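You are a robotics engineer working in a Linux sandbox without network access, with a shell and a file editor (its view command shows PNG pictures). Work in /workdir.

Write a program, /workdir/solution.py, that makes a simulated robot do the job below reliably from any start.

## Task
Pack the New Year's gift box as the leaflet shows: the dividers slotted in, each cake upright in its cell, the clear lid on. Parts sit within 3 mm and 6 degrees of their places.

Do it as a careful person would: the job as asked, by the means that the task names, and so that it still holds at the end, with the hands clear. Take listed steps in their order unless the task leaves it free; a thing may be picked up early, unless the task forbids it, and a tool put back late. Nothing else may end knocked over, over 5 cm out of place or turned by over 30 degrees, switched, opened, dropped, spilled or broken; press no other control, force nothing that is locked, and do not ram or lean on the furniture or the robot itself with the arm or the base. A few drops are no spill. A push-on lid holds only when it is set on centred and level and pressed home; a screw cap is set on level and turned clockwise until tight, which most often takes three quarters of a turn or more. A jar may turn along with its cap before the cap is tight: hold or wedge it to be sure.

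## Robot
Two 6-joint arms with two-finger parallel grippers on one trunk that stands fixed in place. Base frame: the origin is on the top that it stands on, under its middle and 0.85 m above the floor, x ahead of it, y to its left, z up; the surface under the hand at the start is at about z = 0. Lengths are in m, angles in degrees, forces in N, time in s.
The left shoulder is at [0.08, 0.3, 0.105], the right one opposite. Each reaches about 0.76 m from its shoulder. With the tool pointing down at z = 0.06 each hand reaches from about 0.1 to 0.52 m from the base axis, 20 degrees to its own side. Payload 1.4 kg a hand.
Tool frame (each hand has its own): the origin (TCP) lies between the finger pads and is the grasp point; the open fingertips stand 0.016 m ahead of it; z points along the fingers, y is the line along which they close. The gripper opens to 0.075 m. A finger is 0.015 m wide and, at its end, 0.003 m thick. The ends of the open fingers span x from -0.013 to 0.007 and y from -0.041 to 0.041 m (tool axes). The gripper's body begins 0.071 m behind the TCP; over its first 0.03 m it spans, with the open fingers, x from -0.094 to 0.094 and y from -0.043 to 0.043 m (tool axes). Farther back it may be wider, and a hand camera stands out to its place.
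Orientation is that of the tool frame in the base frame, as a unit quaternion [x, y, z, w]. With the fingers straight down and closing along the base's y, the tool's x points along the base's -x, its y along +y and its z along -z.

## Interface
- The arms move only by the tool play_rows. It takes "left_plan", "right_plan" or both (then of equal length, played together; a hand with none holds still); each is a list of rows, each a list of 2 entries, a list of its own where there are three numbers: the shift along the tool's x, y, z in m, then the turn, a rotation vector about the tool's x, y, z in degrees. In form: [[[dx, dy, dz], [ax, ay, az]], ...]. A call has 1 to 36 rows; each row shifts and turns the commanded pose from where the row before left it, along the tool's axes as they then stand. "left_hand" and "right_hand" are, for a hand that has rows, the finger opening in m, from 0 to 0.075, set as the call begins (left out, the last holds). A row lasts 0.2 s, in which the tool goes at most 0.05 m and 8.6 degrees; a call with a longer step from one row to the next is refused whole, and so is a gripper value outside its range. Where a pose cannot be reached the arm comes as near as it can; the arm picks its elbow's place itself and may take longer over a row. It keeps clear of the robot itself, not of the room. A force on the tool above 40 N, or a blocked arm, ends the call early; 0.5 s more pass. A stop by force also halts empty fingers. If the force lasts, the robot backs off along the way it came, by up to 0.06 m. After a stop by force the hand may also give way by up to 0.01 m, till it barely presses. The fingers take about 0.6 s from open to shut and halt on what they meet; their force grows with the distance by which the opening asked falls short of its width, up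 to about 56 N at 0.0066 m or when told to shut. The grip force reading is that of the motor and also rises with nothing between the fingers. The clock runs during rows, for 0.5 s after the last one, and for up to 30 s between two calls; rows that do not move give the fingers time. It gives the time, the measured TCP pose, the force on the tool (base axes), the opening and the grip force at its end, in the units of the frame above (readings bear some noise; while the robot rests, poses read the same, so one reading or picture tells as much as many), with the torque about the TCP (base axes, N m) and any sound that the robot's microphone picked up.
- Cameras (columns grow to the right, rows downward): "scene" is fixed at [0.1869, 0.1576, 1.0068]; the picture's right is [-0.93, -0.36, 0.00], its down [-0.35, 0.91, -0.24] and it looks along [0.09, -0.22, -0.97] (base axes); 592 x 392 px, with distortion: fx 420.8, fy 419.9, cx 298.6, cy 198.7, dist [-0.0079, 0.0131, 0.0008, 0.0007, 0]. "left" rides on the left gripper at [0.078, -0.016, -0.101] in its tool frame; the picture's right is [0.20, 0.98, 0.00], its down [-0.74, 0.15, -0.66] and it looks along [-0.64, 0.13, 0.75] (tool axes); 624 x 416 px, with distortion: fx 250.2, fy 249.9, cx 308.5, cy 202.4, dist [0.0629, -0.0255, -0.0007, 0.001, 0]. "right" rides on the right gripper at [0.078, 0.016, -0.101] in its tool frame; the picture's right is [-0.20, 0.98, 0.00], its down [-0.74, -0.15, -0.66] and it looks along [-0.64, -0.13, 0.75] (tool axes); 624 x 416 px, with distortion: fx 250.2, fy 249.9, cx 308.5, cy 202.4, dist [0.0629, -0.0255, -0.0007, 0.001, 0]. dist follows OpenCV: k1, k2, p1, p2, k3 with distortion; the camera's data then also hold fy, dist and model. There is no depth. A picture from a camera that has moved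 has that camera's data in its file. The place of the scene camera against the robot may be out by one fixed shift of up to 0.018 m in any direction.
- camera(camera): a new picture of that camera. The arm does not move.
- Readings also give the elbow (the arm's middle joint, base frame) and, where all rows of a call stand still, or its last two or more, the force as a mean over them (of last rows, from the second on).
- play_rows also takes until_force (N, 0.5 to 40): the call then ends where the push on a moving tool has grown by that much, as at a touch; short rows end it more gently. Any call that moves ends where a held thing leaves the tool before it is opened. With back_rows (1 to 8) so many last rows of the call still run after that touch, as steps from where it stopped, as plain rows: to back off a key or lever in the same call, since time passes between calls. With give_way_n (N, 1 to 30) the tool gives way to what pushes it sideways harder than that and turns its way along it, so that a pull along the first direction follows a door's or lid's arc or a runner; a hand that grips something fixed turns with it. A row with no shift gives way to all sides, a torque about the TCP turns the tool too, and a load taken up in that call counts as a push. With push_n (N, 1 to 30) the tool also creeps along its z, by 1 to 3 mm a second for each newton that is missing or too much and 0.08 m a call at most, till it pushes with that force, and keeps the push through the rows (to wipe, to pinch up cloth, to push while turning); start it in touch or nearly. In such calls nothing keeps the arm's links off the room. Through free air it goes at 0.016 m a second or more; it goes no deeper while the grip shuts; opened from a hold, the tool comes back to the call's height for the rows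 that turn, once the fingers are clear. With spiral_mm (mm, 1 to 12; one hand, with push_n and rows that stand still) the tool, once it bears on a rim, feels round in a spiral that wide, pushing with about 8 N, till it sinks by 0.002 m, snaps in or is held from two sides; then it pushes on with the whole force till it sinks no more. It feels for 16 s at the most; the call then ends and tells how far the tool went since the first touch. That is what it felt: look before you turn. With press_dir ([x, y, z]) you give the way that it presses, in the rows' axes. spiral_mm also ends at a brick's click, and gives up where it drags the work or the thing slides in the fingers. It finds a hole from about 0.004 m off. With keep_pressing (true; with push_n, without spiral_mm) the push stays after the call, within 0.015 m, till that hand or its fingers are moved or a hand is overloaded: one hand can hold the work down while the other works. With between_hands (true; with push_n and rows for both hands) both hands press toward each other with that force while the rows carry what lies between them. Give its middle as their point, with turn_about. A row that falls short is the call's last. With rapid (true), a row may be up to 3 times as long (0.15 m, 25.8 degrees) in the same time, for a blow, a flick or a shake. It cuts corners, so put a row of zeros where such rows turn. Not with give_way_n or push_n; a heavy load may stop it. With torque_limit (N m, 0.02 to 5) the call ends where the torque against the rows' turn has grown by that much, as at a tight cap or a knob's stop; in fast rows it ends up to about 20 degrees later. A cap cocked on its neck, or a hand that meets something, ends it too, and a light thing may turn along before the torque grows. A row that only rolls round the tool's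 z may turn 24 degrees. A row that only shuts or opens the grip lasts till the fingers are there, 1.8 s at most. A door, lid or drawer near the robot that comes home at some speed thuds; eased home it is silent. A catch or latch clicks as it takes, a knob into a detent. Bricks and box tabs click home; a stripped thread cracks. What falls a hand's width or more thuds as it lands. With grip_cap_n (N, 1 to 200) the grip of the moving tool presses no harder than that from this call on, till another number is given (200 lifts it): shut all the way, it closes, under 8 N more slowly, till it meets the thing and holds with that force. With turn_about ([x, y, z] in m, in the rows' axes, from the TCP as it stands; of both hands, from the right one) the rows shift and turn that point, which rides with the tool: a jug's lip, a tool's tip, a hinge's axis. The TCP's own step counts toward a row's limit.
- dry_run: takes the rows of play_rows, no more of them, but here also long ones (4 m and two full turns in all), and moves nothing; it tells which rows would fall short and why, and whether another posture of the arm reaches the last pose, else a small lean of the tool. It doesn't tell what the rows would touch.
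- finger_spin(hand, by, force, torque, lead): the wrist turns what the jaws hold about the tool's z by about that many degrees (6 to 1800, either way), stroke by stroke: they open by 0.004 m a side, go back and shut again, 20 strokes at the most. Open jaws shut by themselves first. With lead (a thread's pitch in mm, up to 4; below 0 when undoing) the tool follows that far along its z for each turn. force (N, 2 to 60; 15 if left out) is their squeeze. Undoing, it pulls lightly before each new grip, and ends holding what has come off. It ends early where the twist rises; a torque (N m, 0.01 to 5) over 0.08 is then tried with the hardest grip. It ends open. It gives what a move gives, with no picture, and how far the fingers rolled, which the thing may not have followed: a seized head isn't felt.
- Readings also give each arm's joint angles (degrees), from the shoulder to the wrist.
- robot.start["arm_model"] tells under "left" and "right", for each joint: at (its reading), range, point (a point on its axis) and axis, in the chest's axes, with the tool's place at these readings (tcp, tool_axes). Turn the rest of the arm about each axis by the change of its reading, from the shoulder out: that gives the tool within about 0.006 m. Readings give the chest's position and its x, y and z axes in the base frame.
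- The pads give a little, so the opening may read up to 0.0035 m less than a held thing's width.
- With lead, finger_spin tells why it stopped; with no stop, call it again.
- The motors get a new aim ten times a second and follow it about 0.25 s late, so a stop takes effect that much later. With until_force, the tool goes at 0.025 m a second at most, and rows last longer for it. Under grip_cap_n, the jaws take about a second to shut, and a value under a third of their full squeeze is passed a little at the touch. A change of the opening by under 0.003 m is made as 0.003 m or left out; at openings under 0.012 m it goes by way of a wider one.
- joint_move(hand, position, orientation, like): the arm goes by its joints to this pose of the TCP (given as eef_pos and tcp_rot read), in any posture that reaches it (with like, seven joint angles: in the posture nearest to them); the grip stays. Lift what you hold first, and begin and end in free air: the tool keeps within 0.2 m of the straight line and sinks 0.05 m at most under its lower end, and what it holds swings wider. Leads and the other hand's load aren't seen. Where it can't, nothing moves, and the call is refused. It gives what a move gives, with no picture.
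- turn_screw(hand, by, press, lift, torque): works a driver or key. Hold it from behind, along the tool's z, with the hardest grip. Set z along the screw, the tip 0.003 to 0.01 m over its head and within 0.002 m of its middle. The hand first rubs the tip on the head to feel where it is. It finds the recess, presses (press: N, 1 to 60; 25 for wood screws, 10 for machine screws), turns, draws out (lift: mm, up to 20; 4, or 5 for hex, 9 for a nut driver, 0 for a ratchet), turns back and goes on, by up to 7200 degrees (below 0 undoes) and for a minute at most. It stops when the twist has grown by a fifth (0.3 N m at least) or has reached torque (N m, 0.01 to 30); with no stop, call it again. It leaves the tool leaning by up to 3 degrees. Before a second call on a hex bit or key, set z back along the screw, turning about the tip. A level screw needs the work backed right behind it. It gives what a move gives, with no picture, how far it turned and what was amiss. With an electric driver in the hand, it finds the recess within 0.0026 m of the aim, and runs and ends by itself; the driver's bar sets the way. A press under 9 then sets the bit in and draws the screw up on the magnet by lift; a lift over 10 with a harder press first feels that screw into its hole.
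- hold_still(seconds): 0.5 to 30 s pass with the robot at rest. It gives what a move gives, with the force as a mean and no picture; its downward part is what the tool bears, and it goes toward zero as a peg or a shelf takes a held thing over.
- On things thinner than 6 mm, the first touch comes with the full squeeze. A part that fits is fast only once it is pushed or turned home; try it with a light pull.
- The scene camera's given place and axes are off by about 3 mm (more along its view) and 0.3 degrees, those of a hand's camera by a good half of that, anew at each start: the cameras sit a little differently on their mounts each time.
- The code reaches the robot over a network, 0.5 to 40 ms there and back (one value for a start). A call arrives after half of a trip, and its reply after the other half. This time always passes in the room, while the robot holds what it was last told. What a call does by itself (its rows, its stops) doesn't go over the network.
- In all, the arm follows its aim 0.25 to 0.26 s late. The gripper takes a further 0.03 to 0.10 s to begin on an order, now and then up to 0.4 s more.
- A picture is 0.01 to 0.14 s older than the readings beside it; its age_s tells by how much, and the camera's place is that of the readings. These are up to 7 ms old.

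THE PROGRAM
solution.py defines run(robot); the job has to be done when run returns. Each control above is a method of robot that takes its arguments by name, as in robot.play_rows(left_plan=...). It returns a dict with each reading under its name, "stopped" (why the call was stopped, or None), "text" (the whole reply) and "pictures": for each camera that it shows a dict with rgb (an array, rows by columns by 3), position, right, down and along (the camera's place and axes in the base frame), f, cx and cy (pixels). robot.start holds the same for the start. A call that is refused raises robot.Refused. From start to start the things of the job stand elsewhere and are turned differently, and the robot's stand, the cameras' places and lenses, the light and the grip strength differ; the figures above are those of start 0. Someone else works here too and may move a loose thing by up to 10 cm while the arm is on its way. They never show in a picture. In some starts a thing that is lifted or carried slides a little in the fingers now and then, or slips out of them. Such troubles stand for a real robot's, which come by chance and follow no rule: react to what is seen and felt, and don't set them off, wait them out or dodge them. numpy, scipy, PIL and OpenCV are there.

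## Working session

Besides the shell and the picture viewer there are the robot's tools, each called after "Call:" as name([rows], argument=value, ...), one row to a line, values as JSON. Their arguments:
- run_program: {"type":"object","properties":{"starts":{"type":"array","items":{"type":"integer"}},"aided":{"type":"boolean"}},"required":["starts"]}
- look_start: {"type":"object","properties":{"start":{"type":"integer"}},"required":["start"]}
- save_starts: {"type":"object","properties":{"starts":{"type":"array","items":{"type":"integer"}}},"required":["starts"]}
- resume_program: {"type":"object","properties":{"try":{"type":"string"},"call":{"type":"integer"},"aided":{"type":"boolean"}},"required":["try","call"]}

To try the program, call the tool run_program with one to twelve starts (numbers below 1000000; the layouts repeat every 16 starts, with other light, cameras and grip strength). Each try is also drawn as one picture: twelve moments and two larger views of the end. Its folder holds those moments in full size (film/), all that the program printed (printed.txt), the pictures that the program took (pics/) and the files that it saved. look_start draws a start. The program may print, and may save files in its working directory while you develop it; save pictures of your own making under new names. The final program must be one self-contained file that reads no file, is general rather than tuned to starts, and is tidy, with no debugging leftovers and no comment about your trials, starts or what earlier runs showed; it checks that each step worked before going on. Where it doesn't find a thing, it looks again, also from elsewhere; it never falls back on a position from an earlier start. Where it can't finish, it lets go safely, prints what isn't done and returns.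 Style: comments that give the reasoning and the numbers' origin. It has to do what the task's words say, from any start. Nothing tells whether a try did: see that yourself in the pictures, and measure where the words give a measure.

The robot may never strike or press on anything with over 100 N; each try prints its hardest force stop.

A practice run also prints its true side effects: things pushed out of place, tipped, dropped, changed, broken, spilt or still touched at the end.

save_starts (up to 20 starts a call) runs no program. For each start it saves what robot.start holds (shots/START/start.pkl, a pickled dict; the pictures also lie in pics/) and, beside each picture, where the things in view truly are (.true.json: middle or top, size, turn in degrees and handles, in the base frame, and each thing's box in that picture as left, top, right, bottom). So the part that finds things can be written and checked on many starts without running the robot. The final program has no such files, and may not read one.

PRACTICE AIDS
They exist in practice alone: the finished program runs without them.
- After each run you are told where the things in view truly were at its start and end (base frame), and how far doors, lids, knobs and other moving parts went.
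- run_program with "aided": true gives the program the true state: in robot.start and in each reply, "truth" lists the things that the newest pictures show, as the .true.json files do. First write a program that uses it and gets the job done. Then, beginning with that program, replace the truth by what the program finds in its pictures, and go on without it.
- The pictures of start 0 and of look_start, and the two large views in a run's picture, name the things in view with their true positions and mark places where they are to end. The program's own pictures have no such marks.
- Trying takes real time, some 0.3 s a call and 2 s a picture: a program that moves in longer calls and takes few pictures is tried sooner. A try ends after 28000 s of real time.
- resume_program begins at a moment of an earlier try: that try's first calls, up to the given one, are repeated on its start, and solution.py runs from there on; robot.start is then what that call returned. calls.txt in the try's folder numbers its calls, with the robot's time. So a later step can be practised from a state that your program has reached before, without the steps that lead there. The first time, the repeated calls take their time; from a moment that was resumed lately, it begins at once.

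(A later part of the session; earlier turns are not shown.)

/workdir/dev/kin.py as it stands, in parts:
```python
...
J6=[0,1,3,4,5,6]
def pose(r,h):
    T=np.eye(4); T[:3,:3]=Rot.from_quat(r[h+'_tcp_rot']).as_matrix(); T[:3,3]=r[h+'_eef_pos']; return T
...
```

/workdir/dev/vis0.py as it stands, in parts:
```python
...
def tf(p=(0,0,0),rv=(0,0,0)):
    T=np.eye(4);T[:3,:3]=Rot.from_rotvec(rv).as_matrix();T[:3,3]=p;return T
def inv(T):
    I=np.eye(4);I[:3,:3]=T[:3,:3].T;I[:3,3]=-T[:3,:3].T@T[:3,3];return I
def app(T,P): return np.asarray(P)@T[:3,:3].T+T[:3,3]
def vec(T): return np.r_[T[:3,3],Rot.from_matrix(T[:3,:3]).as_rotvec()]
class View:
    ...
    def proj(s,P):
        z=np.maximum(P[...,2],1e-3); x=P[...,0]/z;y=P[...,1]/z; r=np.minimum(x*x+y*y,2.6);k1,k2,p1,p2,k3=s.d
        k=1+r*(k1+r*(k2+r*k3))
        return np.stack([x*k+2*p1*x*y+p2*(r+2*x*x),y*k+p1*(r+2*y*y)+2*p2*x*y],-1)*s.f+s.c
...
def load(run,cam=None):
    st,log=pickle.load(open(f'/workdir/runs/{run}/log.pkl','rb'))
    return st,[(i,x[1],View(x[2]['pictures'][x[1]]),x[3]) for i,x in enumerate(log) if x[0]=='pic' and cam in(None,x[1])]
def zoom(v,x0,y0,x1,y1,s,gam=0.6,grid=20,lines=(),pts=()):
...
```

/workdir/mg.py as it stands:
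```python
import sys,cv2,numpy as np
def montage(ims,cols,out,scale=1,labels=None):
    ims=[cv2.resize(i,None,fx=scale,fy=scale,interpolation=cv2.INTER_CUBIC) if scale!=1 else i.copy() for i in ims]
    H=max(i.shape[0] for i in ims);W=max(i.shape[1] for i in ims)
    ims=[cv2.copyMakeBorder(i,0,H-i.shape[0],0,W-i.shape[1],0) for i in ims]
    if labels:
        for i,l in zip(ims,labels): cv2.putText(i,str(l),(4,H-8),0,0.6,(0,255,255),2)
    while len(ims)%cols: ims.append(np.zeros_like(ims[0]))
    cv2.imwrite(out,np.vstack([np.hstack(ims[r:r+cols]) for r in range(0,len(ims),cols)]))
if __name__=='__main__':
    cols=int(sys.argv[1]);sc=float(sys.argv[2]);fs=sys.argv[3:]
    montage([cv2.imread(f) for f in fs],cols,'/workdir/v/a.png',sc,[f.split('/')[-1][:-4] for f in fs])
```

View /workdir/v/a.png

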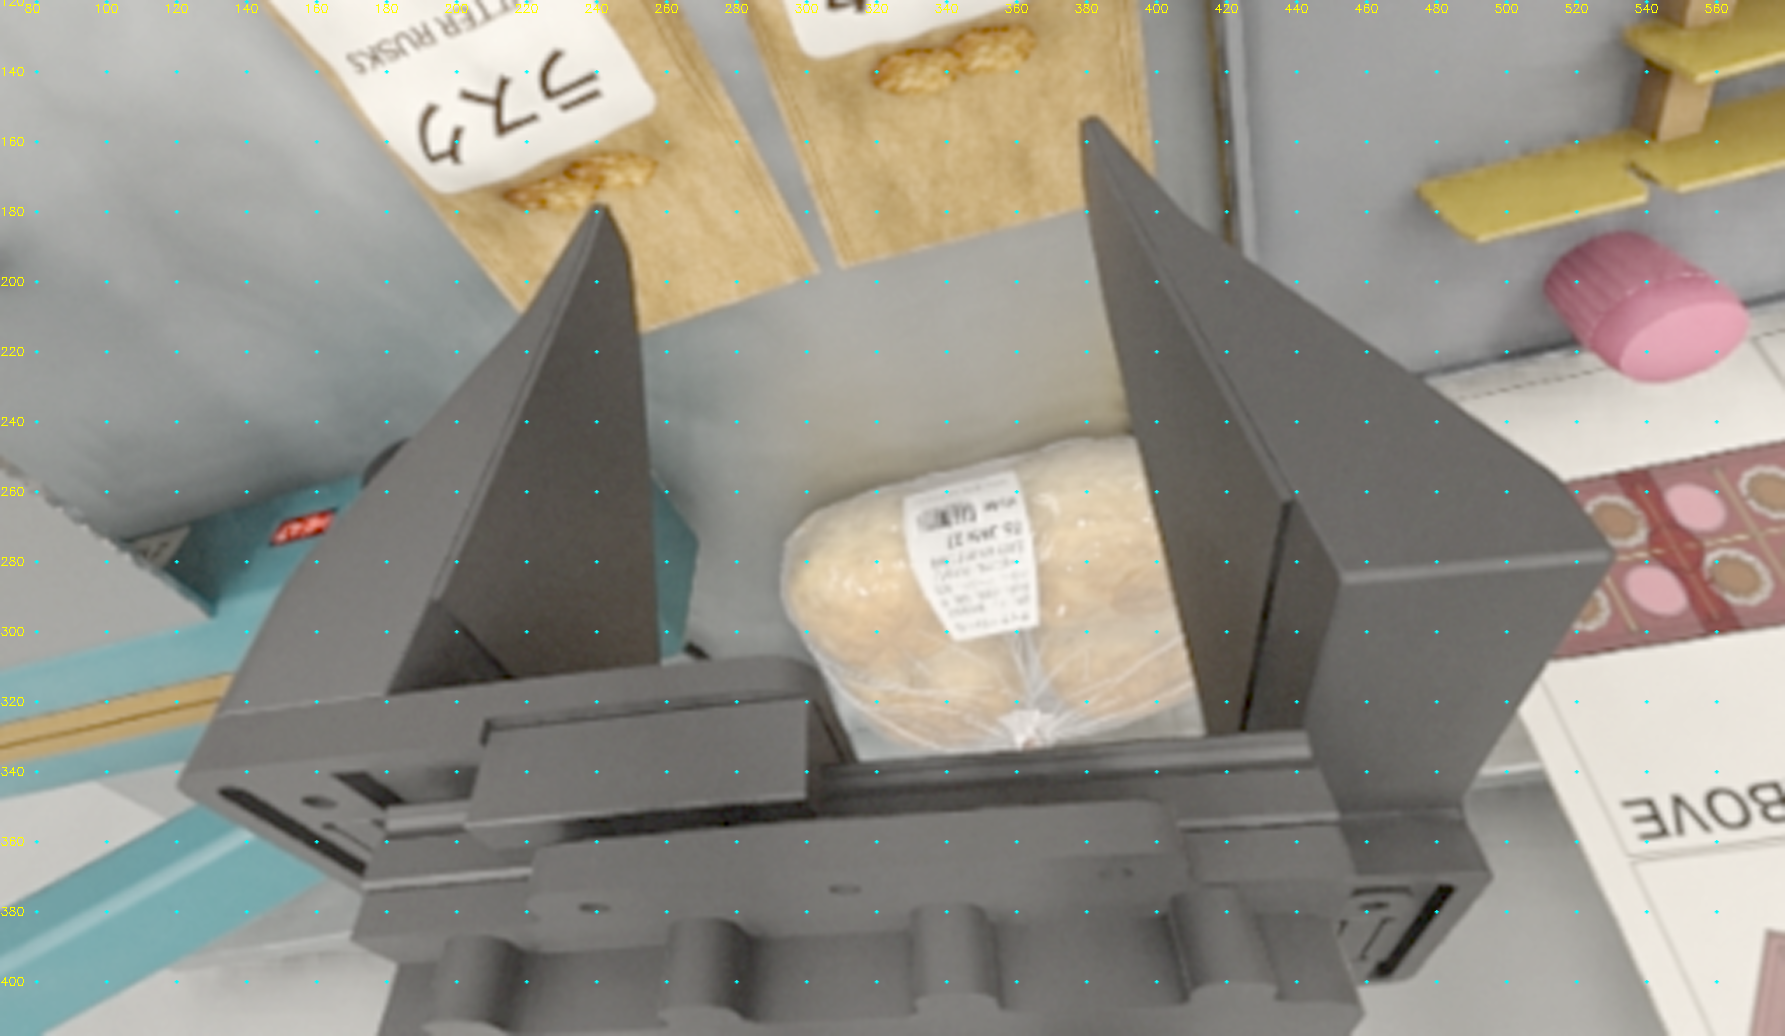

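View /workdir/v/b.png

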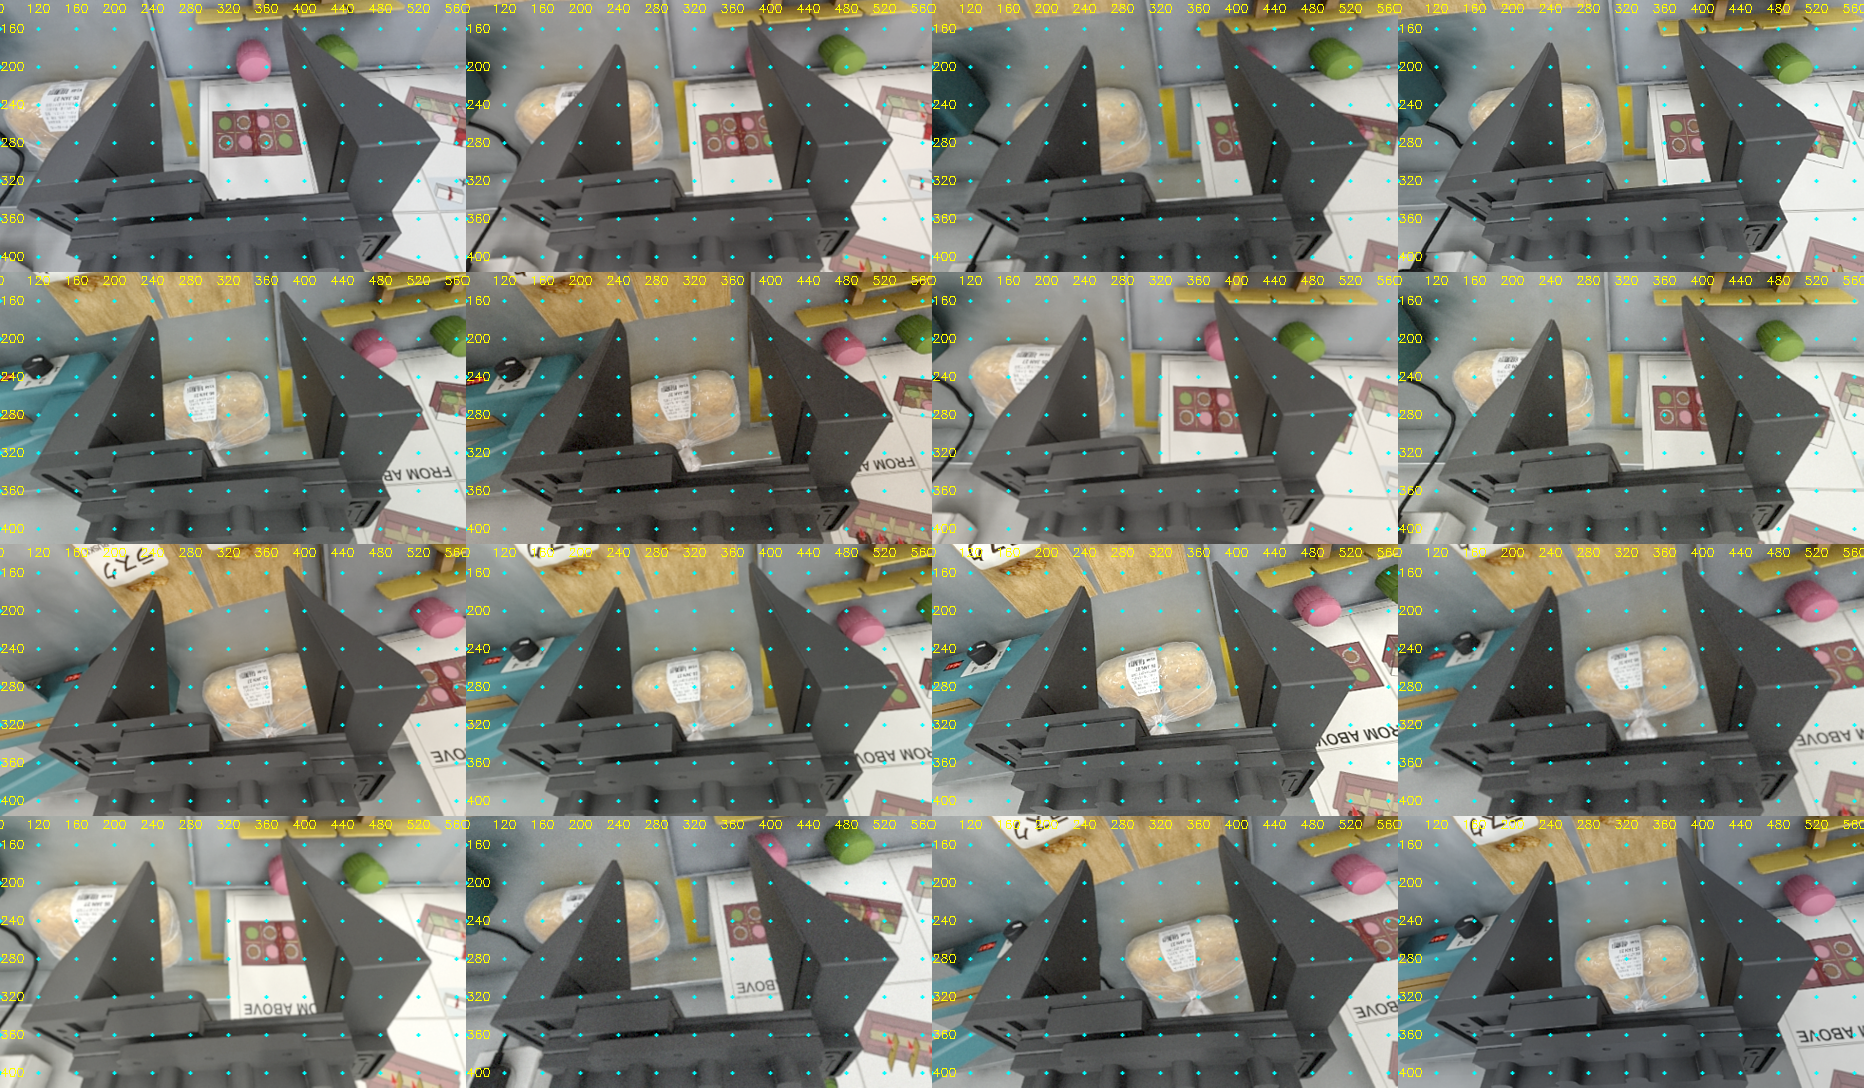

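```bash
cd /workdir; python3 - <<'E'
import sys; sys.path.insert(0,'/workdir/dev')
from vis0 import *
st,P=load('004_start8','right')
print([(i,r['right_opening']) for i,c,v,r in P[-5:]])
a=zoom(P[-3][2],150,130,500,380,2.7,0.4); b=zoom(P[-1][2],150,130,500,380,2.7,0.4)
st,P=load('004_start8','left')
c=zoom(P[-3][2],130,130,480,380,2.7,0.4); d=zoom(P[-1][2],130,130,480,380,2.7,0.4)
montage([a,b,c,d],2,'v/a.png')
E
```

```text
[(67, 0.0749), (71, 0.0502), (75, 0.033), (79, 0.0149), (83, 0.0)]
```

View /workdir/v/a.png

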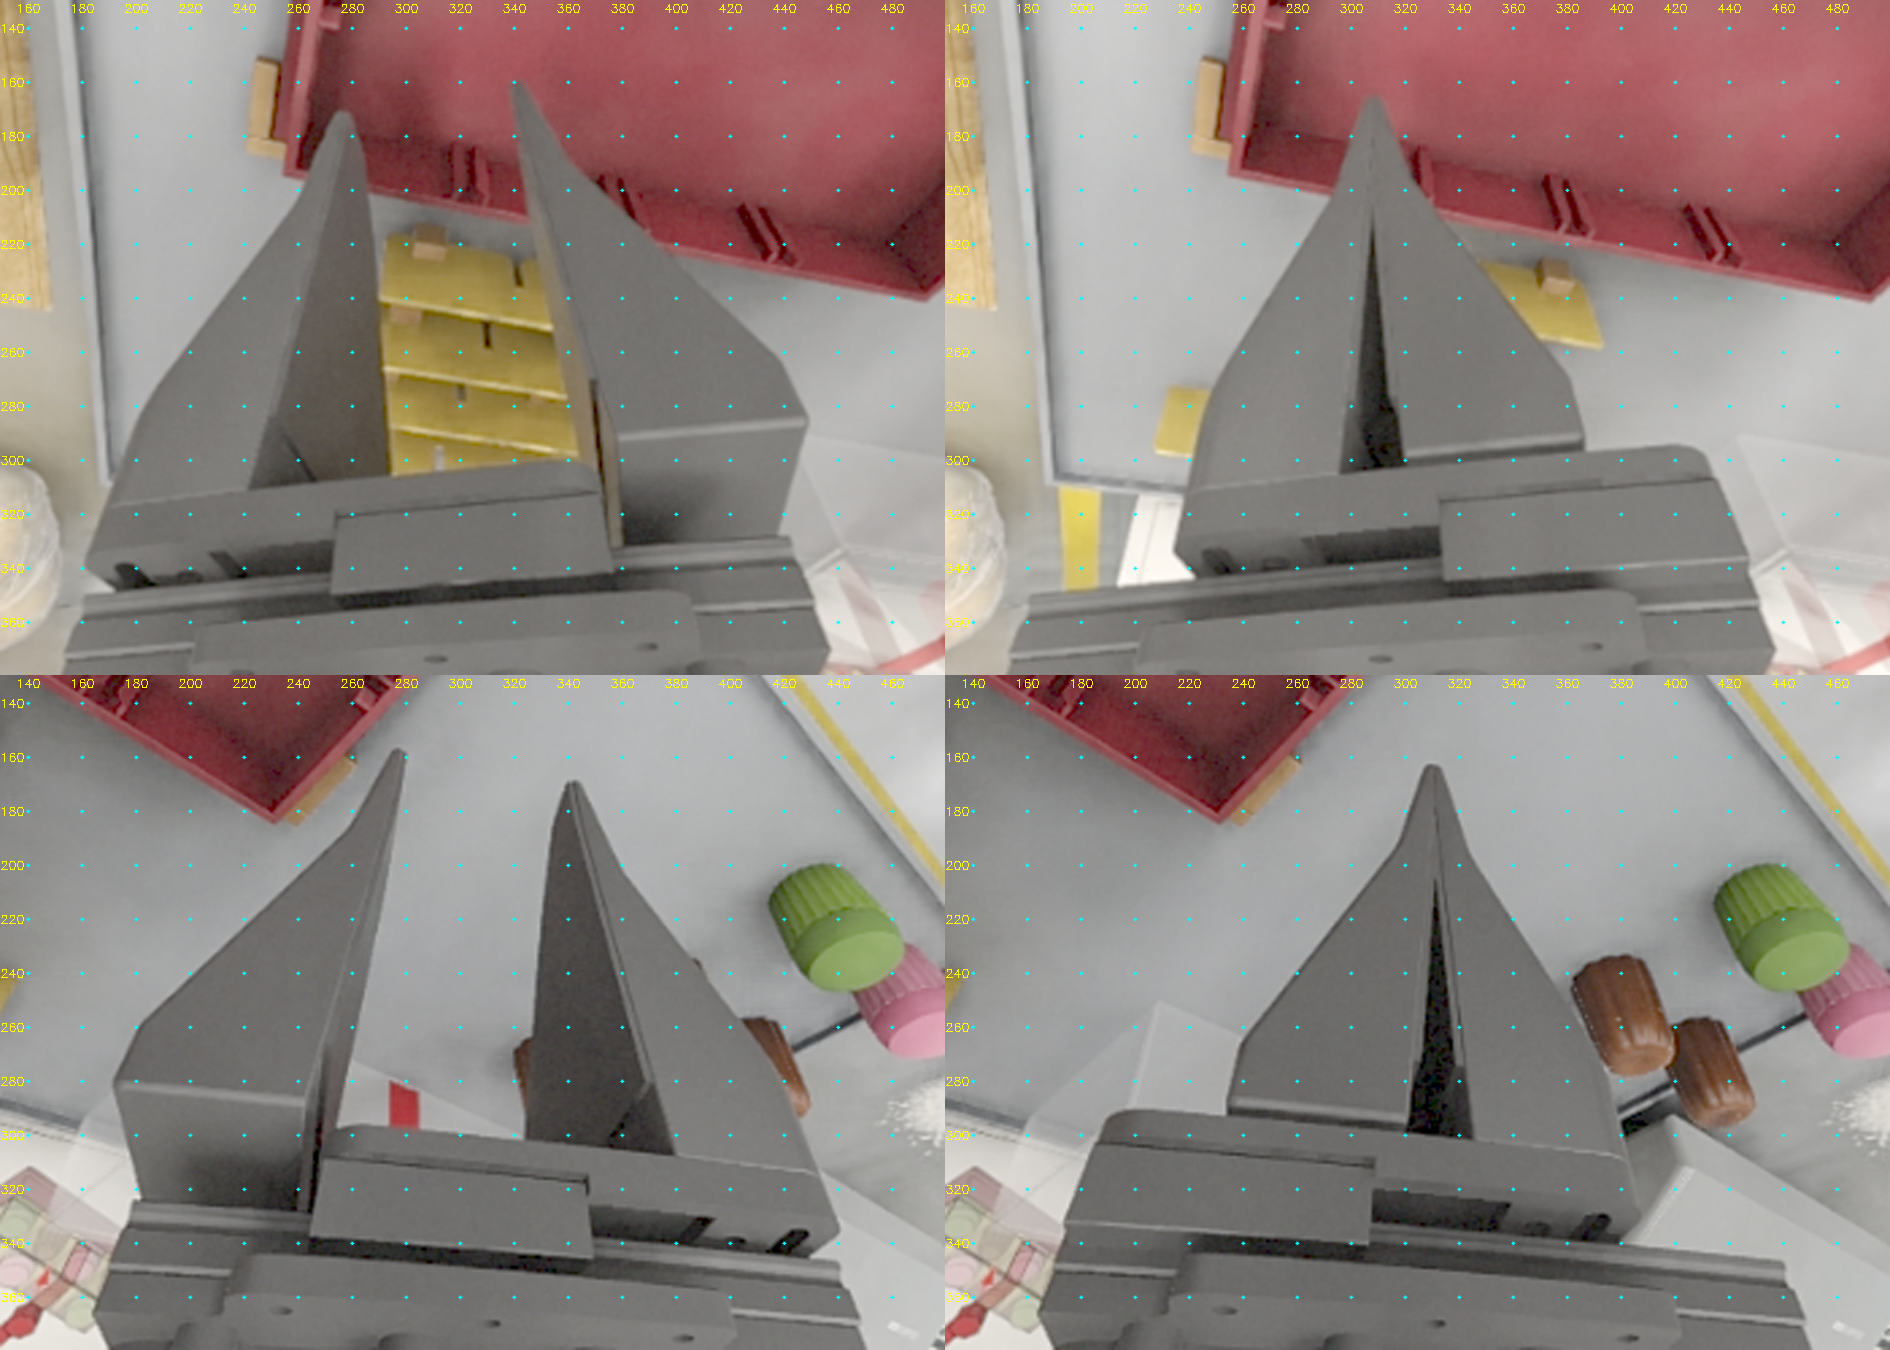

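```bash
cd /workdir; cat > dev/fing.py <<'E'
from vis0 import *
C0=np.eye(4); C0[:3,:3]=Rot.from_matrix(np.array([[-0.2031,0.9791,0.0005],[-0.7386,-0.1528,-0.6566],[-0.6428,-0.1335,0.7543]]).T).as_matrix(); C0[:3,3]=[0.0778,0.0154,-0.1002]
CL=np.eye(4); CL[:3,:3]=Rot.from_matrix(np.array([[0.2031,0.9791,0.0005],[-0.7386,0.1528,-0.6566],[-0.6428,0.1335,0.7543]]).T).as_matrix(); CL[:3,3]=[0.0786,-0.0161,-0.1011]
data=[]
for i in range(16):
    s=pickle.load(open(f'/workdir/shots/{i}/start.pkl','rb'))
    for h in ['right','left']: data.append((i,h,View(s['pictures'][h]),s[h+'_opening']))
for i in [1,8]:
    st,P=load(f'004_start{i}')
    for k,c,v,r in P:
        if c!='scene' and k>55: data.append((i,c,v,r[c+'_opening']))
v=data[16][2]
def tri(side,obs):
    f=lambda p:np.concatenate([v.proj(app(inv(C0),p+[0,side*o/2,0]))-np.array(uv) for o,uv in zip([.075,.033,0],obs)])
    r=least_squares(f,np.array([0,0,-0.02])); return r.x*[1,side,1]*1000,np.abs(r.fun).max()
for n,s,o in [('Bt',1,[(382,153),(342.5,160.5),(310,165.5)]),('Bk',1,[(408,180),(362,190),(323,197)]),('Bo',1,[(513,255),(439,264),(381,270)]),('Bc',1,[(530,277),(448,285),(386,292)]),
  ('At',-1,[(241,178),(276.5,171),(307,165.5)]),('Ak',-1,[(222,207),(261,203),(297,199)]),('Ao',-1,[(147,290),(206,276),(253,268)]),('Ac',-1,[(121,343),(181,338),(235,333)]),('Aib',-1,[(249,195),(285,188)]),('Aib2',-1,[(258,309),(295,304)]),('rack',-1,[(297,308),(364,300),(428,295)]),('Bic',1,[(453,286),(378,290),(320,296)])]:
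    print(n,*tri(s,o))
E
cd dev; python3 fing.py
```

```text
Bt [ 5.74  1.59 14.02] 1.0919030103675027
Bk [  4.75   7.41 -11.25] 1.8997825718467993
Bo [  5.17  24.36 -53.31] 1.89138609186125
Bc [  5.69  24.01 -60.89] 1.317944041318242
At [ 6.05  0.49 14.06] 0.6329574865947052
Ak [ 4.47  5.98 -9.05] 2.124580159737917
Ao [ 13.06  16.01 -53.73] 4.758569731788953
Ac [  4.99  22.38 -68.46] 1.6244723465347022
Aib [-2.76 -1.95  9.08] 0.5347646790028477
Aib2 [-49.27   1.92 -33.56] 0.5106269056954034
rack [  6.42 -34.17 -63.65] 2.42952071783742
Bic [  6.63   4.51 -61.26] 1.7727473732589942
```

```bash
cd /workdir/dev; cat > fing2.py <<'E'
exec(open('fing.py').read().split("v=data[16]")[0])
def pts(g,o):
    # returns points, tangents (tool frame) with finger on the left of tangent handled by sign
    t,k,e,b0,b1,b2=g[0:3],g[3:6],g[6:9],g[9:12],g[12:15],g[15:18]
    out=[];tan=[];sg=[]
    for side in (1,-1):
        m=np.array([1,side,1]);sh=np.array([0,side*o/2,0])
        segs=[(k,t,6,1,.12,.85),(e,k,12,1,.1,.92),(t,t*[1,0,1],2,1,.45,.55)]
        if o>0.045: segs+=[(b0,b1,3,1,.3,.8),(b1,b2,12,1,.1,.85)]
        for a,b,n,s_,lo,hi in segs:
            u=np.linspace(lo,hi,n)[:,None]; out.append((a+(b-a)*u)*m+sh); tan.append(np.tile((b-a)*m/np.linalg.norm(b-a),(n,1))); sg+= [side]*n
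    return np.vstack(out),np.vstack(tan),np.array(sg)
g0=np.array([5.5,1.6,14.5, 5.5,6.7,-10, 5.5,24,-54, 4,0,14.5, -4,0,9.5, -49,0,-36.])/1000
keys=sorted(set((i,h) for i,h,v,o in data))
def cam(h,d): return tf(d[:3])@(C0 if h=='right' else CL)@tf(rv=d[3:])
def measure(v,T,P,Tn,sg,rng):
    uv=v.proj(app(inv(T),P));t=v.proj(app(inv(T),P+Tn*1e-4))-uv;t/=np.linalg.norm(t,axis=1)[:,None]
    n=np.c_[t[:,1],-t[:,0]]*-sg[:,None]   # outward
    L=np.log(v.im.max(2)+15) if rng>3 else v.im.mean(2)
    s=np.arange(-rng-1,rng+1.01,.25)
    prof=np.mean([map_coordinates(L,(uv[:,None]+n[:,None]*s[None,:,None]+t[:,None]*a).transpose(2,0,1)[::-1],order=1,mode='nearest') for a in(-1,0,1)],0)
    from scipy.ndimage import gaussian_filter1d
    d=gaussian_filter1d(prof,3,axis=1,order=1)[:,4:-4];j=d.argmax(1).clip(1,d.shape[1]-2);I=np.arange(len(j))
    a,b,c=d[I,j-1],d[I,j],d[I,j+1];off=s[4:-4][j]+.25*np.clip((a-c)/(2*(a-2*b+c)-1e-9),-1,1)
    ok=(b>(0.01 if rng>3 else 1.5))&(abs(off)<rng-.3)
    return uv+n*off[:,None],n,ok
D={k:np.zeros(6) for k in keys};g=g0.copy()
SG=np.array([.002]*3+[.003]*3)
for it,rng in enumerate([16,10,6,4,2.5,2.5,2.5]):
    M=[measure(v,cam(h,D[i,h]),*pts(g,o),rng) for i,h,v,o in data]
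    def res1(k,g,d):
        r=[(((v.proj(app(inv(cam(h,d)),pts(g,o)[0]))-m[0])*m[1]).sum(1))[m[2]] for (i,h,v,o),m in zip(data,M) if (i,h)==k]
        r=np.concatenate(r)/(0.4 if it>2 else 1.5); r=np.sign(r)*np.sqrt(np.log1p(r*r)); return np.r_[r,d/SG]
    if it<2:
        for k in keys: D[k]=least_squares(lambda d:res1(k,g,d),D[k],x_scale=SG).x
    else:
        def f(x): return np.concatenate([res1(k,x[:18],x[18+6*j:24+6*j]) for j,k in enumerate(keys)]+[(x[:18]-g0)/np.array([3,3,3, 3,3,1, 3,3,.2, .2,.3,3, 1,.3,3, .2,3,5])*1000])
        x=np.r_[g,np.concatenate([D[k] for k in keys])]
        ns=[len(res1(k,g,D[k])) for k in keys];Sp=np.zeros((sum(ns)+18,len(x)));Sp[:,:18]=1;a=0
        for j,n in enumerate(ns): Sp[a:a+n,18+6*j:24+6*j]=1;a+=n
        x=least_squares(f,x,jac_sparsity=Sp,x_scale=0.001,max_nfev=12).x;g=x[:18]
        for j,k in enumerate(keys): D[k]=x[18+6*j:24+6*j]
    print(it,g*1000,np.median(np.abs(np.concatenate([res1(k,g,D[k]) for k in keys]))))
for h in ['right','left']:
    A=np.array([D[k] for k in keys if k[1]==h])*np.array([1000]*3+[57.3]*3);print(h,A.mean(0),A.std(0)); print(A[[0,1,8]])
ims=[]
for j in [0,1,16,7,len(data)-5,len(data)-2]:
    i,h,v,o=data[j];ims.append(zoom(v,110,140,530,330,1.5,grid=0,pts=[(v.proj(app(inv(cam(h,D[i,h])),pts(g,o)[0])),(0,255,0))]))
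montage(ims,3,'/workdir/v/a.png');pickle.dump((g,D),open('fing.pkl','wb'))
E
time python3 fing2.py
```

```text
0 [  5.5   1.6  14.5   5.5   6.7 -10.    5.5  24.  -54.    4.    0.   14.5  -4.    0.    9.5 -49.    0.  -36. ] 0.4924616244069727
1 [  5.5   1.6  14.5   5.5   6.7 -10.    5.5  24.  -54.    4.    0.   14.5  -4.    0.    9.5 -49.    0.  -36. ] 0.4721617972316105
2 [  7.12   2.49  14.65   7.21   7.18 -11.78   7.27  24.6  -54.     4.     0.04  14.42  -5.1   -0.53  14.04 -49.     1.75 -35.86] 0.12395621410429453
3 [  6.75   2.67  15.68   6.86   7.41 -11.14   6.81  25.31 -54.     3.99   0.35  16.62  -5.91  -0.39  13.97 -49.     2.16 -34.47] 0.32013157968603545
4 [  6.77   2.81  15.89   6.96   7.45 -11.11   6.87  25.41 -54.     3.99   0.33  17.21  -6.3   -0.41  13.92 -49.     2.12 -33.87] 0.24965054906150438
5 [  6.79   2.81  15.89   6.98   7.45 -11.1    6.88  25.42 -54.     3.99   0.31  17.28  -6.47  -0.4   13.72 -49.     2.13 -33.89] 0.25078008071880614
6 [  6.81   2.81  15.89   6.99   7.45 -11.1    6.89  25.42 -54.     3.99   0.31  17.38  -6.59  -0.4   13.54 -49.     2.14 -33.89] 0.2488985772344197
right [ 0.55  0.89 -0.07  0.01  0.08  0.04] [1.61 1.01 1.51 0.06 0.07 0.08]
[[-3.53  1.24  2.16  0.04  0.04  0.12]
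 [ 1.22  0.77 -0.58  0.01  0.25  0.05]
 [ 2.23 -0.33 -0.72  0.1   0.19 -0.02]]
left [ 0.09  0.14  0.07 -0.01  0.04  0.09] [1.43 0.94 2.   0.06 0.08 0.1 ]
[[ 0.42  0.79 -0.09 -0.05 -0.04  0.08]
 [ 0.54  1.35 -1.21 -0.05 -0.13  0.08]
 [ 0.14 -0.04 -0.43 -0.04  0.06  0.07]]
real	0m27.529s
user	0m27.252s
sys	0m0.459s
```

View /workdir/v/a.png

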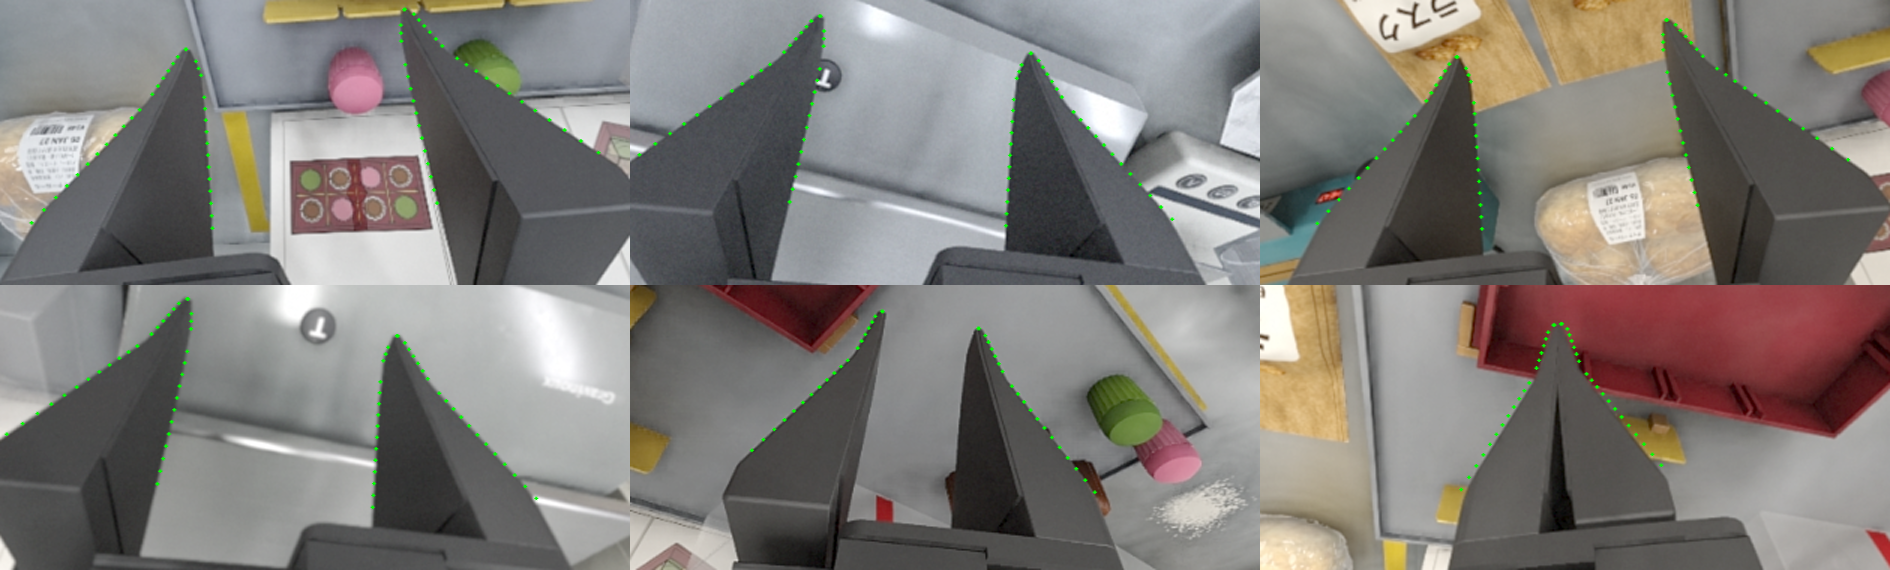

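```bash
cd /workdir/dev; cat > vis1.py <<'E'
from vis0 import *
from scipy.ndimage import gaussian_filter1d
C0=np.eye(4); C0[:3,:3]=Rot.from_matrix(np.array([[-0.2031,0.9791,0.0005],[-0.7386,-0.1528,-0.6566],[-0.6428,-0.1335,0.7543]]).T).as_matrix(); C0[:3,3]=[0.0778,0.0154,-0.1002]
CL=np.eye(4); CL[:3,:3]=Rot.from_matrix(np.array([[0.2031,0.9791,0.0005],[-0.7386,0.1528,-0.6566],[-0.6428,0.1335,0.7543]]).T).as_matrix(); CL[:3,3]=[0.0786,-0.0161,-0.1011]
FG,FD=pickle.load(open('/workdir/dev/fing.pkl','rb'))
def mount(i,h): d=FD[i,h]; return tf(d[:3])@(C0 if h=='right' else CL)@tf(rv=d[3:])
def gmask(v,C,o):
    m=np.zeros((v.h,v.w),np.uint8)
    tip=np.array([[7,0,16],[7,3,16],[-7,0,14],[-7,3,14],[7,0,-11],[7,7.5,-11],[-28,0,-11],[-28,7.5,-11]])
    main=np.array([[7,0,-11],[7,7.5,-11],[-28,0,-11],[-28,7.5,-11],[7,0,-70],[7,26,-54],[7,26,-70],[-49,2,-34],[-49,26,-60]])
    polys=[P/1000*[1,s,1]+[0,s*o/2,0] for P in(tip,main) for s in(1,-1)]
    polys.append(np.array([[x,y,z] for x in(7,-20) for y in(-50,50) for z in(-62,-100)])/1000)
    for P in polys: cv2.fillConvexPoly(m,cv2.convexHull(v.proj(app(inv(C),P)).round().astype(np.int32)),1)
    m[345:]=1
    return cv2.dilate(m,np.ones((7,7)))
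def line(a,b,n): return np.array(a)+np.outer((np.arange(n)+.5)/n,np.subtract(b,a))
def prism(poly,z0,z1,ns):
    poly=np.array(poly,float);P=[]
    for k,(a,b) in enumerate(zip(poly,np.roll(poly,-1,0))):
        for z in(z0,z1): P+=[[[*a,z]],line([*a,z],[*b,z],ns[k%len(ns)])]
        P.append(line([*a,z0],[*a,z1],max(1,ns[-1]//4)))
    return np.vstack(P)
def rect(a,b): return [(a,b),(-a,b),(-a,-b),(a,-b)]
def outline(v,X,pieces):
    H=[];out=[]
    for P in pieces:
        Q=app(X,P);ok=Q[:,2]>0.02;xy=Q[:,:2]/np.maximum(Q[:,2:],0.02)
        h=cv2.convexHull(xy[ok].astype(np.float32))[:,0].astype(float);e=np.roll(h,-1,0)-h;L=np.linalg.norm(e,axis=1);k=L>1e-5
        n=np.c_[e[k,1],-e[k,0]]/L[k,None];H.append((xy,ok,n,(n*h[k]).sum(1)))
    base=0
    for i,(xy,ok,n,d) in enumerate(H):
        s=xy@n.T-d;j=s.argmax(1);keep=ok&(s.max(1)>-2e-5)
        for k,(_,_,n2,d2) in enumerate(H):
            if k!=i: keep&=(xy@n2.T-d2).max(1)>0.004
        out.append((base+np.nonzero(keep)[0],n[j[keep]]));base+=len(xy)
    idx=np.concatenate([o[0] for o in out]);n=np.vstack([o[1] for o in out])
    Q=app(X,np.vstack(pieces)[idx]);t=v.proj(Q+np.c_[-n[:,1],n[:,0],0*idx]*1e-4)-v.proj(Q);t/=np.linalg.norm(t,axis=1)[:,None]
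    return idx,np.c_[t[:,1],-t[:,0]]
def search(v,F,uv,n,rng,mask,thr,refine=True):
    t=np.c_[-n[:,1],n[:,0]];st=.5;s=np.arange(-rng-2,rng+2.01,st)
    def prof(F,c,s): return np.mean([cv2.remap(F,*(c[:,None]+n[:,None]*s[None,:,None]+t[:,None]*a).astype(np.float32).transpose(2,0,1),cv2.INTER_LINEAR,borderMode=cv2.BORDER_REPLICATE) for a in(-1,0,1)],0)
    def peak(d,s):
        j=d.argmax(1).clip(1,d.shape[1]-2);I=np.arange(len(j));a,b,c=d[I,j-1],d[I,j],d[I,j+1]
        return s[j]+st*np.clip((a-c)/(2*(a-2*b+c)-1e-9),-1,1),b
    d=-gaussian_filter1d(prof(F,uv,s),1.6,axis=1,order=1)[:,3:-3]/st
    off,b=peak(d,s[3:-3]);q=uv+n*off[:,None];ok=(b>thr)&(abs(off)<rng)
    if refine:
        s=np.arange(-3.5,3.51,st);p=prof(v.im.astype(np.float32),q,s);dc=p[:,-4:-1].mean(1)-p[:,1:4].mean(1)
        d=gaussian_filter1d(np.einsum('nsc,nc->ns',p,dc),1.4,axis=1,order=1)[:,3:-3];o2,_=peak(d,s[3:-3]);q=q+n*o2[:,None]
    for p in(uv,q):
        i=p.round().astype(int);ins=(i[:,0]>3)&(i[:,0]<v.w-4)&(i[:,1]>3)&(i[:,1]<v.h-4);ok&=ins;ok[ins]&=mask[i[ins,1],i[ins,0]]==0
    return q,ok
def feats(v):
    R,G,B=v.im.astype(np.float32).transpose(2,0,1);S=R+G+B+30
    v.red=np.clip((R-2*G+B)/S,0,.22);v.lum=np.log(S);v.yel=np.clip((G-B)/S,0,.25)
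def irls(r,sig): r=r/sig; return np.sign(r)*np.sqrt(np.log1p(r*r))
E
cat > boxfit.py <<'E'
from vis1 import *
def boxP(g):
    a,b,t,zf,A,B,h=g
    ins=[];tn=[]
    R=rect(a-t,b-t)
    for k in range(4):
        L=line([*R[k],h],[*R[(k+1)%4],h],[20,40][k%2]);ins.append(L);tn.append(np.tile((L[1]-L[0])/np.linalg.norm(L[1]-L[0]),(len(L),1)))
    return [prism(rect(a,b),zf,h,[20,40,20,40]),prism(rect(A,B),0,zf,[20,40,20,40])],np.vstack(ins),np.vstack(tn)
g0=np.array([46,90,2.5,3,52.5,96.5,27])/1000
data=[]
for run,i,c,yaw in [('003_start0',0,(.261,-.18),-11),('004_start1',1,(.263,-.144),-6),('004_start8',8,(.3,-.067),7)]:
    if i==0:
        log=pickle.load(open('/workdir/runs/003_start0/log.pkl','rb'));P=[(k,c_,View(q['pictures'][c_]),r) for k,(c_,q,r) in enumerate(log) if c_=='right' and 0<k<8]
    else: P=[p for p in load(run,'right')[1] if p[0] not in(51,55,59)]
    for k,h,v,r in P:
        feats(v);C=mount(i,h);B=tf([*c,.011],[0,0,np.radians(yaw)])
        data.append(dict(i=i,k=k,v=v,r=r,C=C,B=B,m=gmask(v,C,r[h+'_opening']),X=inv(pose(r,h)@C)@B))
def meas(d,g,rng):
    v,X=d['v'],d['X'];pc,ins,tn=boxP(g);idx,n=outline(v,X,pc);P=np.vstack(pc)
    q,ok=search(v,v.red,v.proj(app(X,P[idx])),n,rng,d['m'],0.015,rng<5)
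    I,Q,N=idx[ok],q[ok],n[ok]
    if rng<5:
        uv=v.proj(app(X,ins));t=v.proj(app(X,ins+tn*1e-4))-uv;t/=np.linalg.norm(t,axis=1)[:,None];n=np.c_[t[:,1],-t[:,0]]
        q,ok=search(v,v.lum,uv,n,min(rng,2.5),d['m'],0.04,True)
        I=np.r_[I,len(P)+np.nonzero(ok)[0]];Q=np.vstack([Q,q[ok]]);N=np.vstack([N,n[ok]])
    d['M']=I,Q,N
def res(d,P,x): I,Q,N=d['M'];return ((d['v'].proj(app(d['X']@tf(x[:3],x[3:]),P[I]))-Q)*N).sum(1)
def allP(g): pc,ins,tn=boxP(g);return np.vstack(pc+[ins])
g=g0.copy()
for it,rng in enumerate([35,20,10,6,4,4,2.5,2.5]):
    for d in data: meas(d,g,rng)
    P=allP(g)
    if it<4:
        for d in data:
            x=least_squares(lambda x:np.r_[irls(res(d,P,x),rng/5),x/[.02,.02,.02,.1,.1,.1]],np.zeros(6),x_scale=.01).x;d['X']=d['X']@tf(x[:3],x[3:])
    else:
        def f(x):
            P=allP(x[:7]);return np.concatenate([irls(res(d,P,x[7+6*j:13+6*j]),.5) for j,d in enumerate(data)]+[(x[:7]-g0)/[5,5,5,5,5,.001,5]*1000])
        ns=[len(d['M'][0]) for d in data];Sp=np.zeros((sum(ns)+7,7+6*len(data)),bool);Sp[:,:7]=1;a=0
        for j,n in enumerate(ns): Sp[a:a+n,7+6*j:13+6*j]=1;a+=n
        x=least_squares(f,np.r_[g,np.zeros(6*len(data))],jac_sparsity=Sp,x_scale=.001,max_nfev=15).x;g=x[:7]
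        for j,d in enumerate(data): d['X']=d['X']@tf(x[7+6*j:10+6*j],x[10+6*j:13+6*j])
        print(g*1000)
P=allP(g);out=[]
for d in data:
    Tt=d['B']@inv(d['X'])@inv(d['C']);Tr=pose(d['r'],'right');r=res(d,P,np.zeros(6))
    print(d['i'],d['k'],len(r),'%.2f'%np.median(abs(r)),np.array(d['r']['right_joint angles'])[J6].round(0),1000*(Tt[:3,3]-Tr[:3,3]),np.degrees(vec(Tt@inv(Tr))[3:]))
    out.append((d['i'],d['k'],d['r'],Tt))
pickle.dump(out,open('errs.pkl','wb'))
montage([zoom(d['v'],100,0,540,260,1.45,grid=0,pts=[(d['v'].proj(app(d['X'],P[d['M'][0]])),(0,255,0))]) for d in [data[j] for j in (1,4,5,6,17,18)]],3,'/workdir/v/a.png')
E
time python3 boxfit.py
```

```text
[46.27 89.87  2.79  2.5  51.94 96.5  24.31]
[46.3  89.92  2.79  2.74 51.94 96.5  24.54]
[46.3  89.92  2.78  2.79 51.94 96.5  24.55]
[46.3  89.93  2.78  2.82 51.95 96.5  24.56]
0 1 211 0.12 [ 23.   2. 104.  76.  89.  34.] [ 5.23 -5.83 -1.79] [-1.28  3.92 -3.44]
0 2 215 0.11 [ 24.   1. 114.  67.  89.  35.] [ 3.72 -6.13  0.15] [-1.43  3.75 -3.54]
0 3 176 0.12 [18. 21. 97. 77. 82. 28.] [ 5.43 -1.8   0.27] [-2.34  1.47 -3.24]
0 4 194 0.10 [16. 30. 89. 86. 78. 24.] [ 6.82 -0.99  0.97] [-2.79  3.23 -3.01]
0 5 146 0.13 [ 41.  -3. 118.  63.  93. -36.] [ 1.64 -9.71 -5.08] [-2.12  4.47 -5.18]
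0 6 141 0.16 [ 48.   4. 116.  60.  94. -32.] [  1.63 -17.75  -3.01] [-2.58  3.88 -3.  ]
0 7 202 0.12 [ 35.  -3. 111.  69.  94.  -1.] [ 2.87 -4.47 -5.7 ] [-1.66  3.01 -2.17]
1 2 242 0.15 [ 30.   6. 100.  75.  90.  36.] [ 0.62 -5.45 -3.14] [0.6  2.61 2.28]
1 7 237 0.13 [ 31.   6. 100.  76.  91.  38.] [ 2.03 -5.33 -2.92] [0.78 2.48 2.17]
1 10 247 0.14 [ 32.   7. 101.  78.  93.  40.] [ 2.25 -4.84 -2.17] [0.81 2.3  1.95]
1 13 247 0.13 [ 32.   7. 101.  77.  93.  39.] [ 0.52 -4.49 -2.52] [0.48 2.45 2.31]
1 16 240 0.13 [ 31.   7. 101.  75.  91.  37.] [-0.08 -4.7  -3.01] [0.29 2.59 2.49]
1 19 238 0.15 [ 30.   6. 100.  73.  89.  35.] [-0.29 -4.96 -3.49] [0.19 2.51 2.47]
1 22 214 0.17 [29.  5. 98. 72. 87. 33.] [-0.58 -4.89 -4.16] [0.16 2.43 2.68]
1 25 206 0.19 [29.  5. 98. 72. 88. 34.] [ 0.66 -5.82 -3.76] [0.3  2.2  2.39]
1 28 231 0.17 [30.  5. 99. 74. 89. 36.] [ 1.31 -5.64 -3.23] [0.51 2.4  2.25]
1 31 243 0.18 [ 39.  -7. 116.  62.  99.  43.] [ 0.1  -7.13 -5.2 ] [-0.8   2.63  2.54]
1 35 229 0.15 [ 39.   4. 106.  69.  90.   1.] [ 3.07 -4.88 -3.63] [-0.18  2.28  1.91]
1 39 139 0.16 [ 41.   3. 108.  69.  90. -41.] [ 2.74 -4.18 -5.41] [0.26 2.7  1.92]
1 43 194 0.18 [ 38.  -2. 108.  75.  90. -46.] [ 2.53 -0.89 -5.25] [0.15 2.89 2.42]
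1 47 147 0.23 [ 38.  -4. 118.  56.  80. -45.] [ 1.2  -2.83 -5.37] [-0.14  2.14  2.74]
1 63 192 0.20 [ 27.   1. 104.  76.  90.  78.] [ 0.16 -5.69 -3.42] [0.54 3.19 2.28]
1 67 222 0.13 [ 31.   6. 107.  65.  90.  38.] [ 1.19 -6.47 -2.49] [0.4  2.47 2.05]
1 71 227 0.11 [ 31.   6. 107.  65.  90.  38.] [ 1.2  -6.21 -2.46] [0.26 2.5  2.14]
1 75 227 0.13 [ 31.   6. 107.  65.  90.  38.] [ 1.19 -6.15 -2.4 ] [0.24 2.55 2.07]
1 79 230 0.13 [ 31.   7. 107.  65.  90.  38.] [ 0.88 -6.15 -2.12] [0.27 2.45 2.11]
1 83 238 0.14 [ 31.   7. 107.  65.  90.  37.] [ 1.23 -6.12 -2.33] [0.33 2.47 2.12]
8 2 237 0.13 [39. 23. 78. 79. 89. 32.] [ 2.76 -8.73 -4.5 ] [-1.82  1.82 -0.41]
8 7 238 0.12 [40. 24. 78. 81. 91. 34.] [ 3.99 -9.38 -4.17] [-1.81  1.61 -0.66]
8 10 248 0.12 [41. 25. 78. 83. 93. 36.] [ 4.41 -9.17 -3.56] [-1.75  1.45 -0.74]
8 13 240 0.12 [40. 25. 78. 82. 92. 35.] [ 2.83 -8.3  -3.82] [-2.04  1.59 -0.42]
8 16 235 0.11 [40. 25. 77. 80. 91. 33.] [ 2.32 -8.38 -4.67] [-2.13  1.87 -0.46]
8 19 225 0.14 [39. 25. 76. 78. 89. 31.] [ 1.29 -8.33 -5.4 ] [-2.32  2.11 -0.53]
8 22 203 0.15 [38. 23. 76. 76. 87. 29.] [ 0.69 -8.33 -5.97] [-2.27  2.23 -0.38]
8 25 209 0.17 [38. 23. 76. 77. 87. 30.] [ 2.45 -9.28 -5.6 ] [-2.04  2.14 -0.68]
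8 28 229 0.14 [39. 23. 76. 79. 89. 32.] [ 3.08 -9.74 -4.54] [-1.98  1.89 -0.73]
8 31 235 0.14 [45. 10. 99. 61. 98. 37.] [  2.74 -11.08  -6.45] [-2.15  1.79 -0.63]
8 35 230 0.13 [46. 21. 85. 73. 91. -5.] [  3.55 -10.07  -4.2 ] [-2.41  1.52 -0.87]
8 39 194 0.17 [ 48.  19.  89.  73.  91. -48.] [  3.65 -10.13  -5.43] [-2.56  2.98 -0.75]
8 43 240 0.18 [ 44.  15.  89.  78.  91. -52.] [ 2.05 -6.62 -5.31] [-2.59  2.17 -0.5 ]
8 47 162 0.21 [ 44.  13. 100.  59.  79. -52.] [  0.12 -10.09  -6.22] [-2.41  2.38 -0.38]
8 63 185 0.16 [30. 18. 88. 75. 90. 39.] [ 0.69 -6.53 -4.47] [-1.64  2.12 -0.39]
8 67 221 0.14 [35. 20. 94. 65. 90.  2.] [ 1.87 -8.24 -2.75] [-1.91  2.18 -1.01]
8 71 212 0.13 [35. 20. 94. 64. 90.  1.] [ 1.84 -7.92 -3.18] [-1.83  2.17 -0.86]
8 75 226 0.14 [35. 20. 95. 64. 90.  1.] [ 1.84 -8.24 -3.13] [-1.85  2.2  -0.82]
8 79 229 0.13 [35. 20. 95. 64. 90.  1.] [ 1.82 -8.25 -3.09] [-1.88  2.15 -0.81]
8 83 238 0.15 [35. 20. 95. 64. 90.  1.] [ 1.79 -8.2  -3.06] [-1.81  2.16 -0.93]
real	0m7.667s
user	0m11.460s
sys	0m0.315s
```

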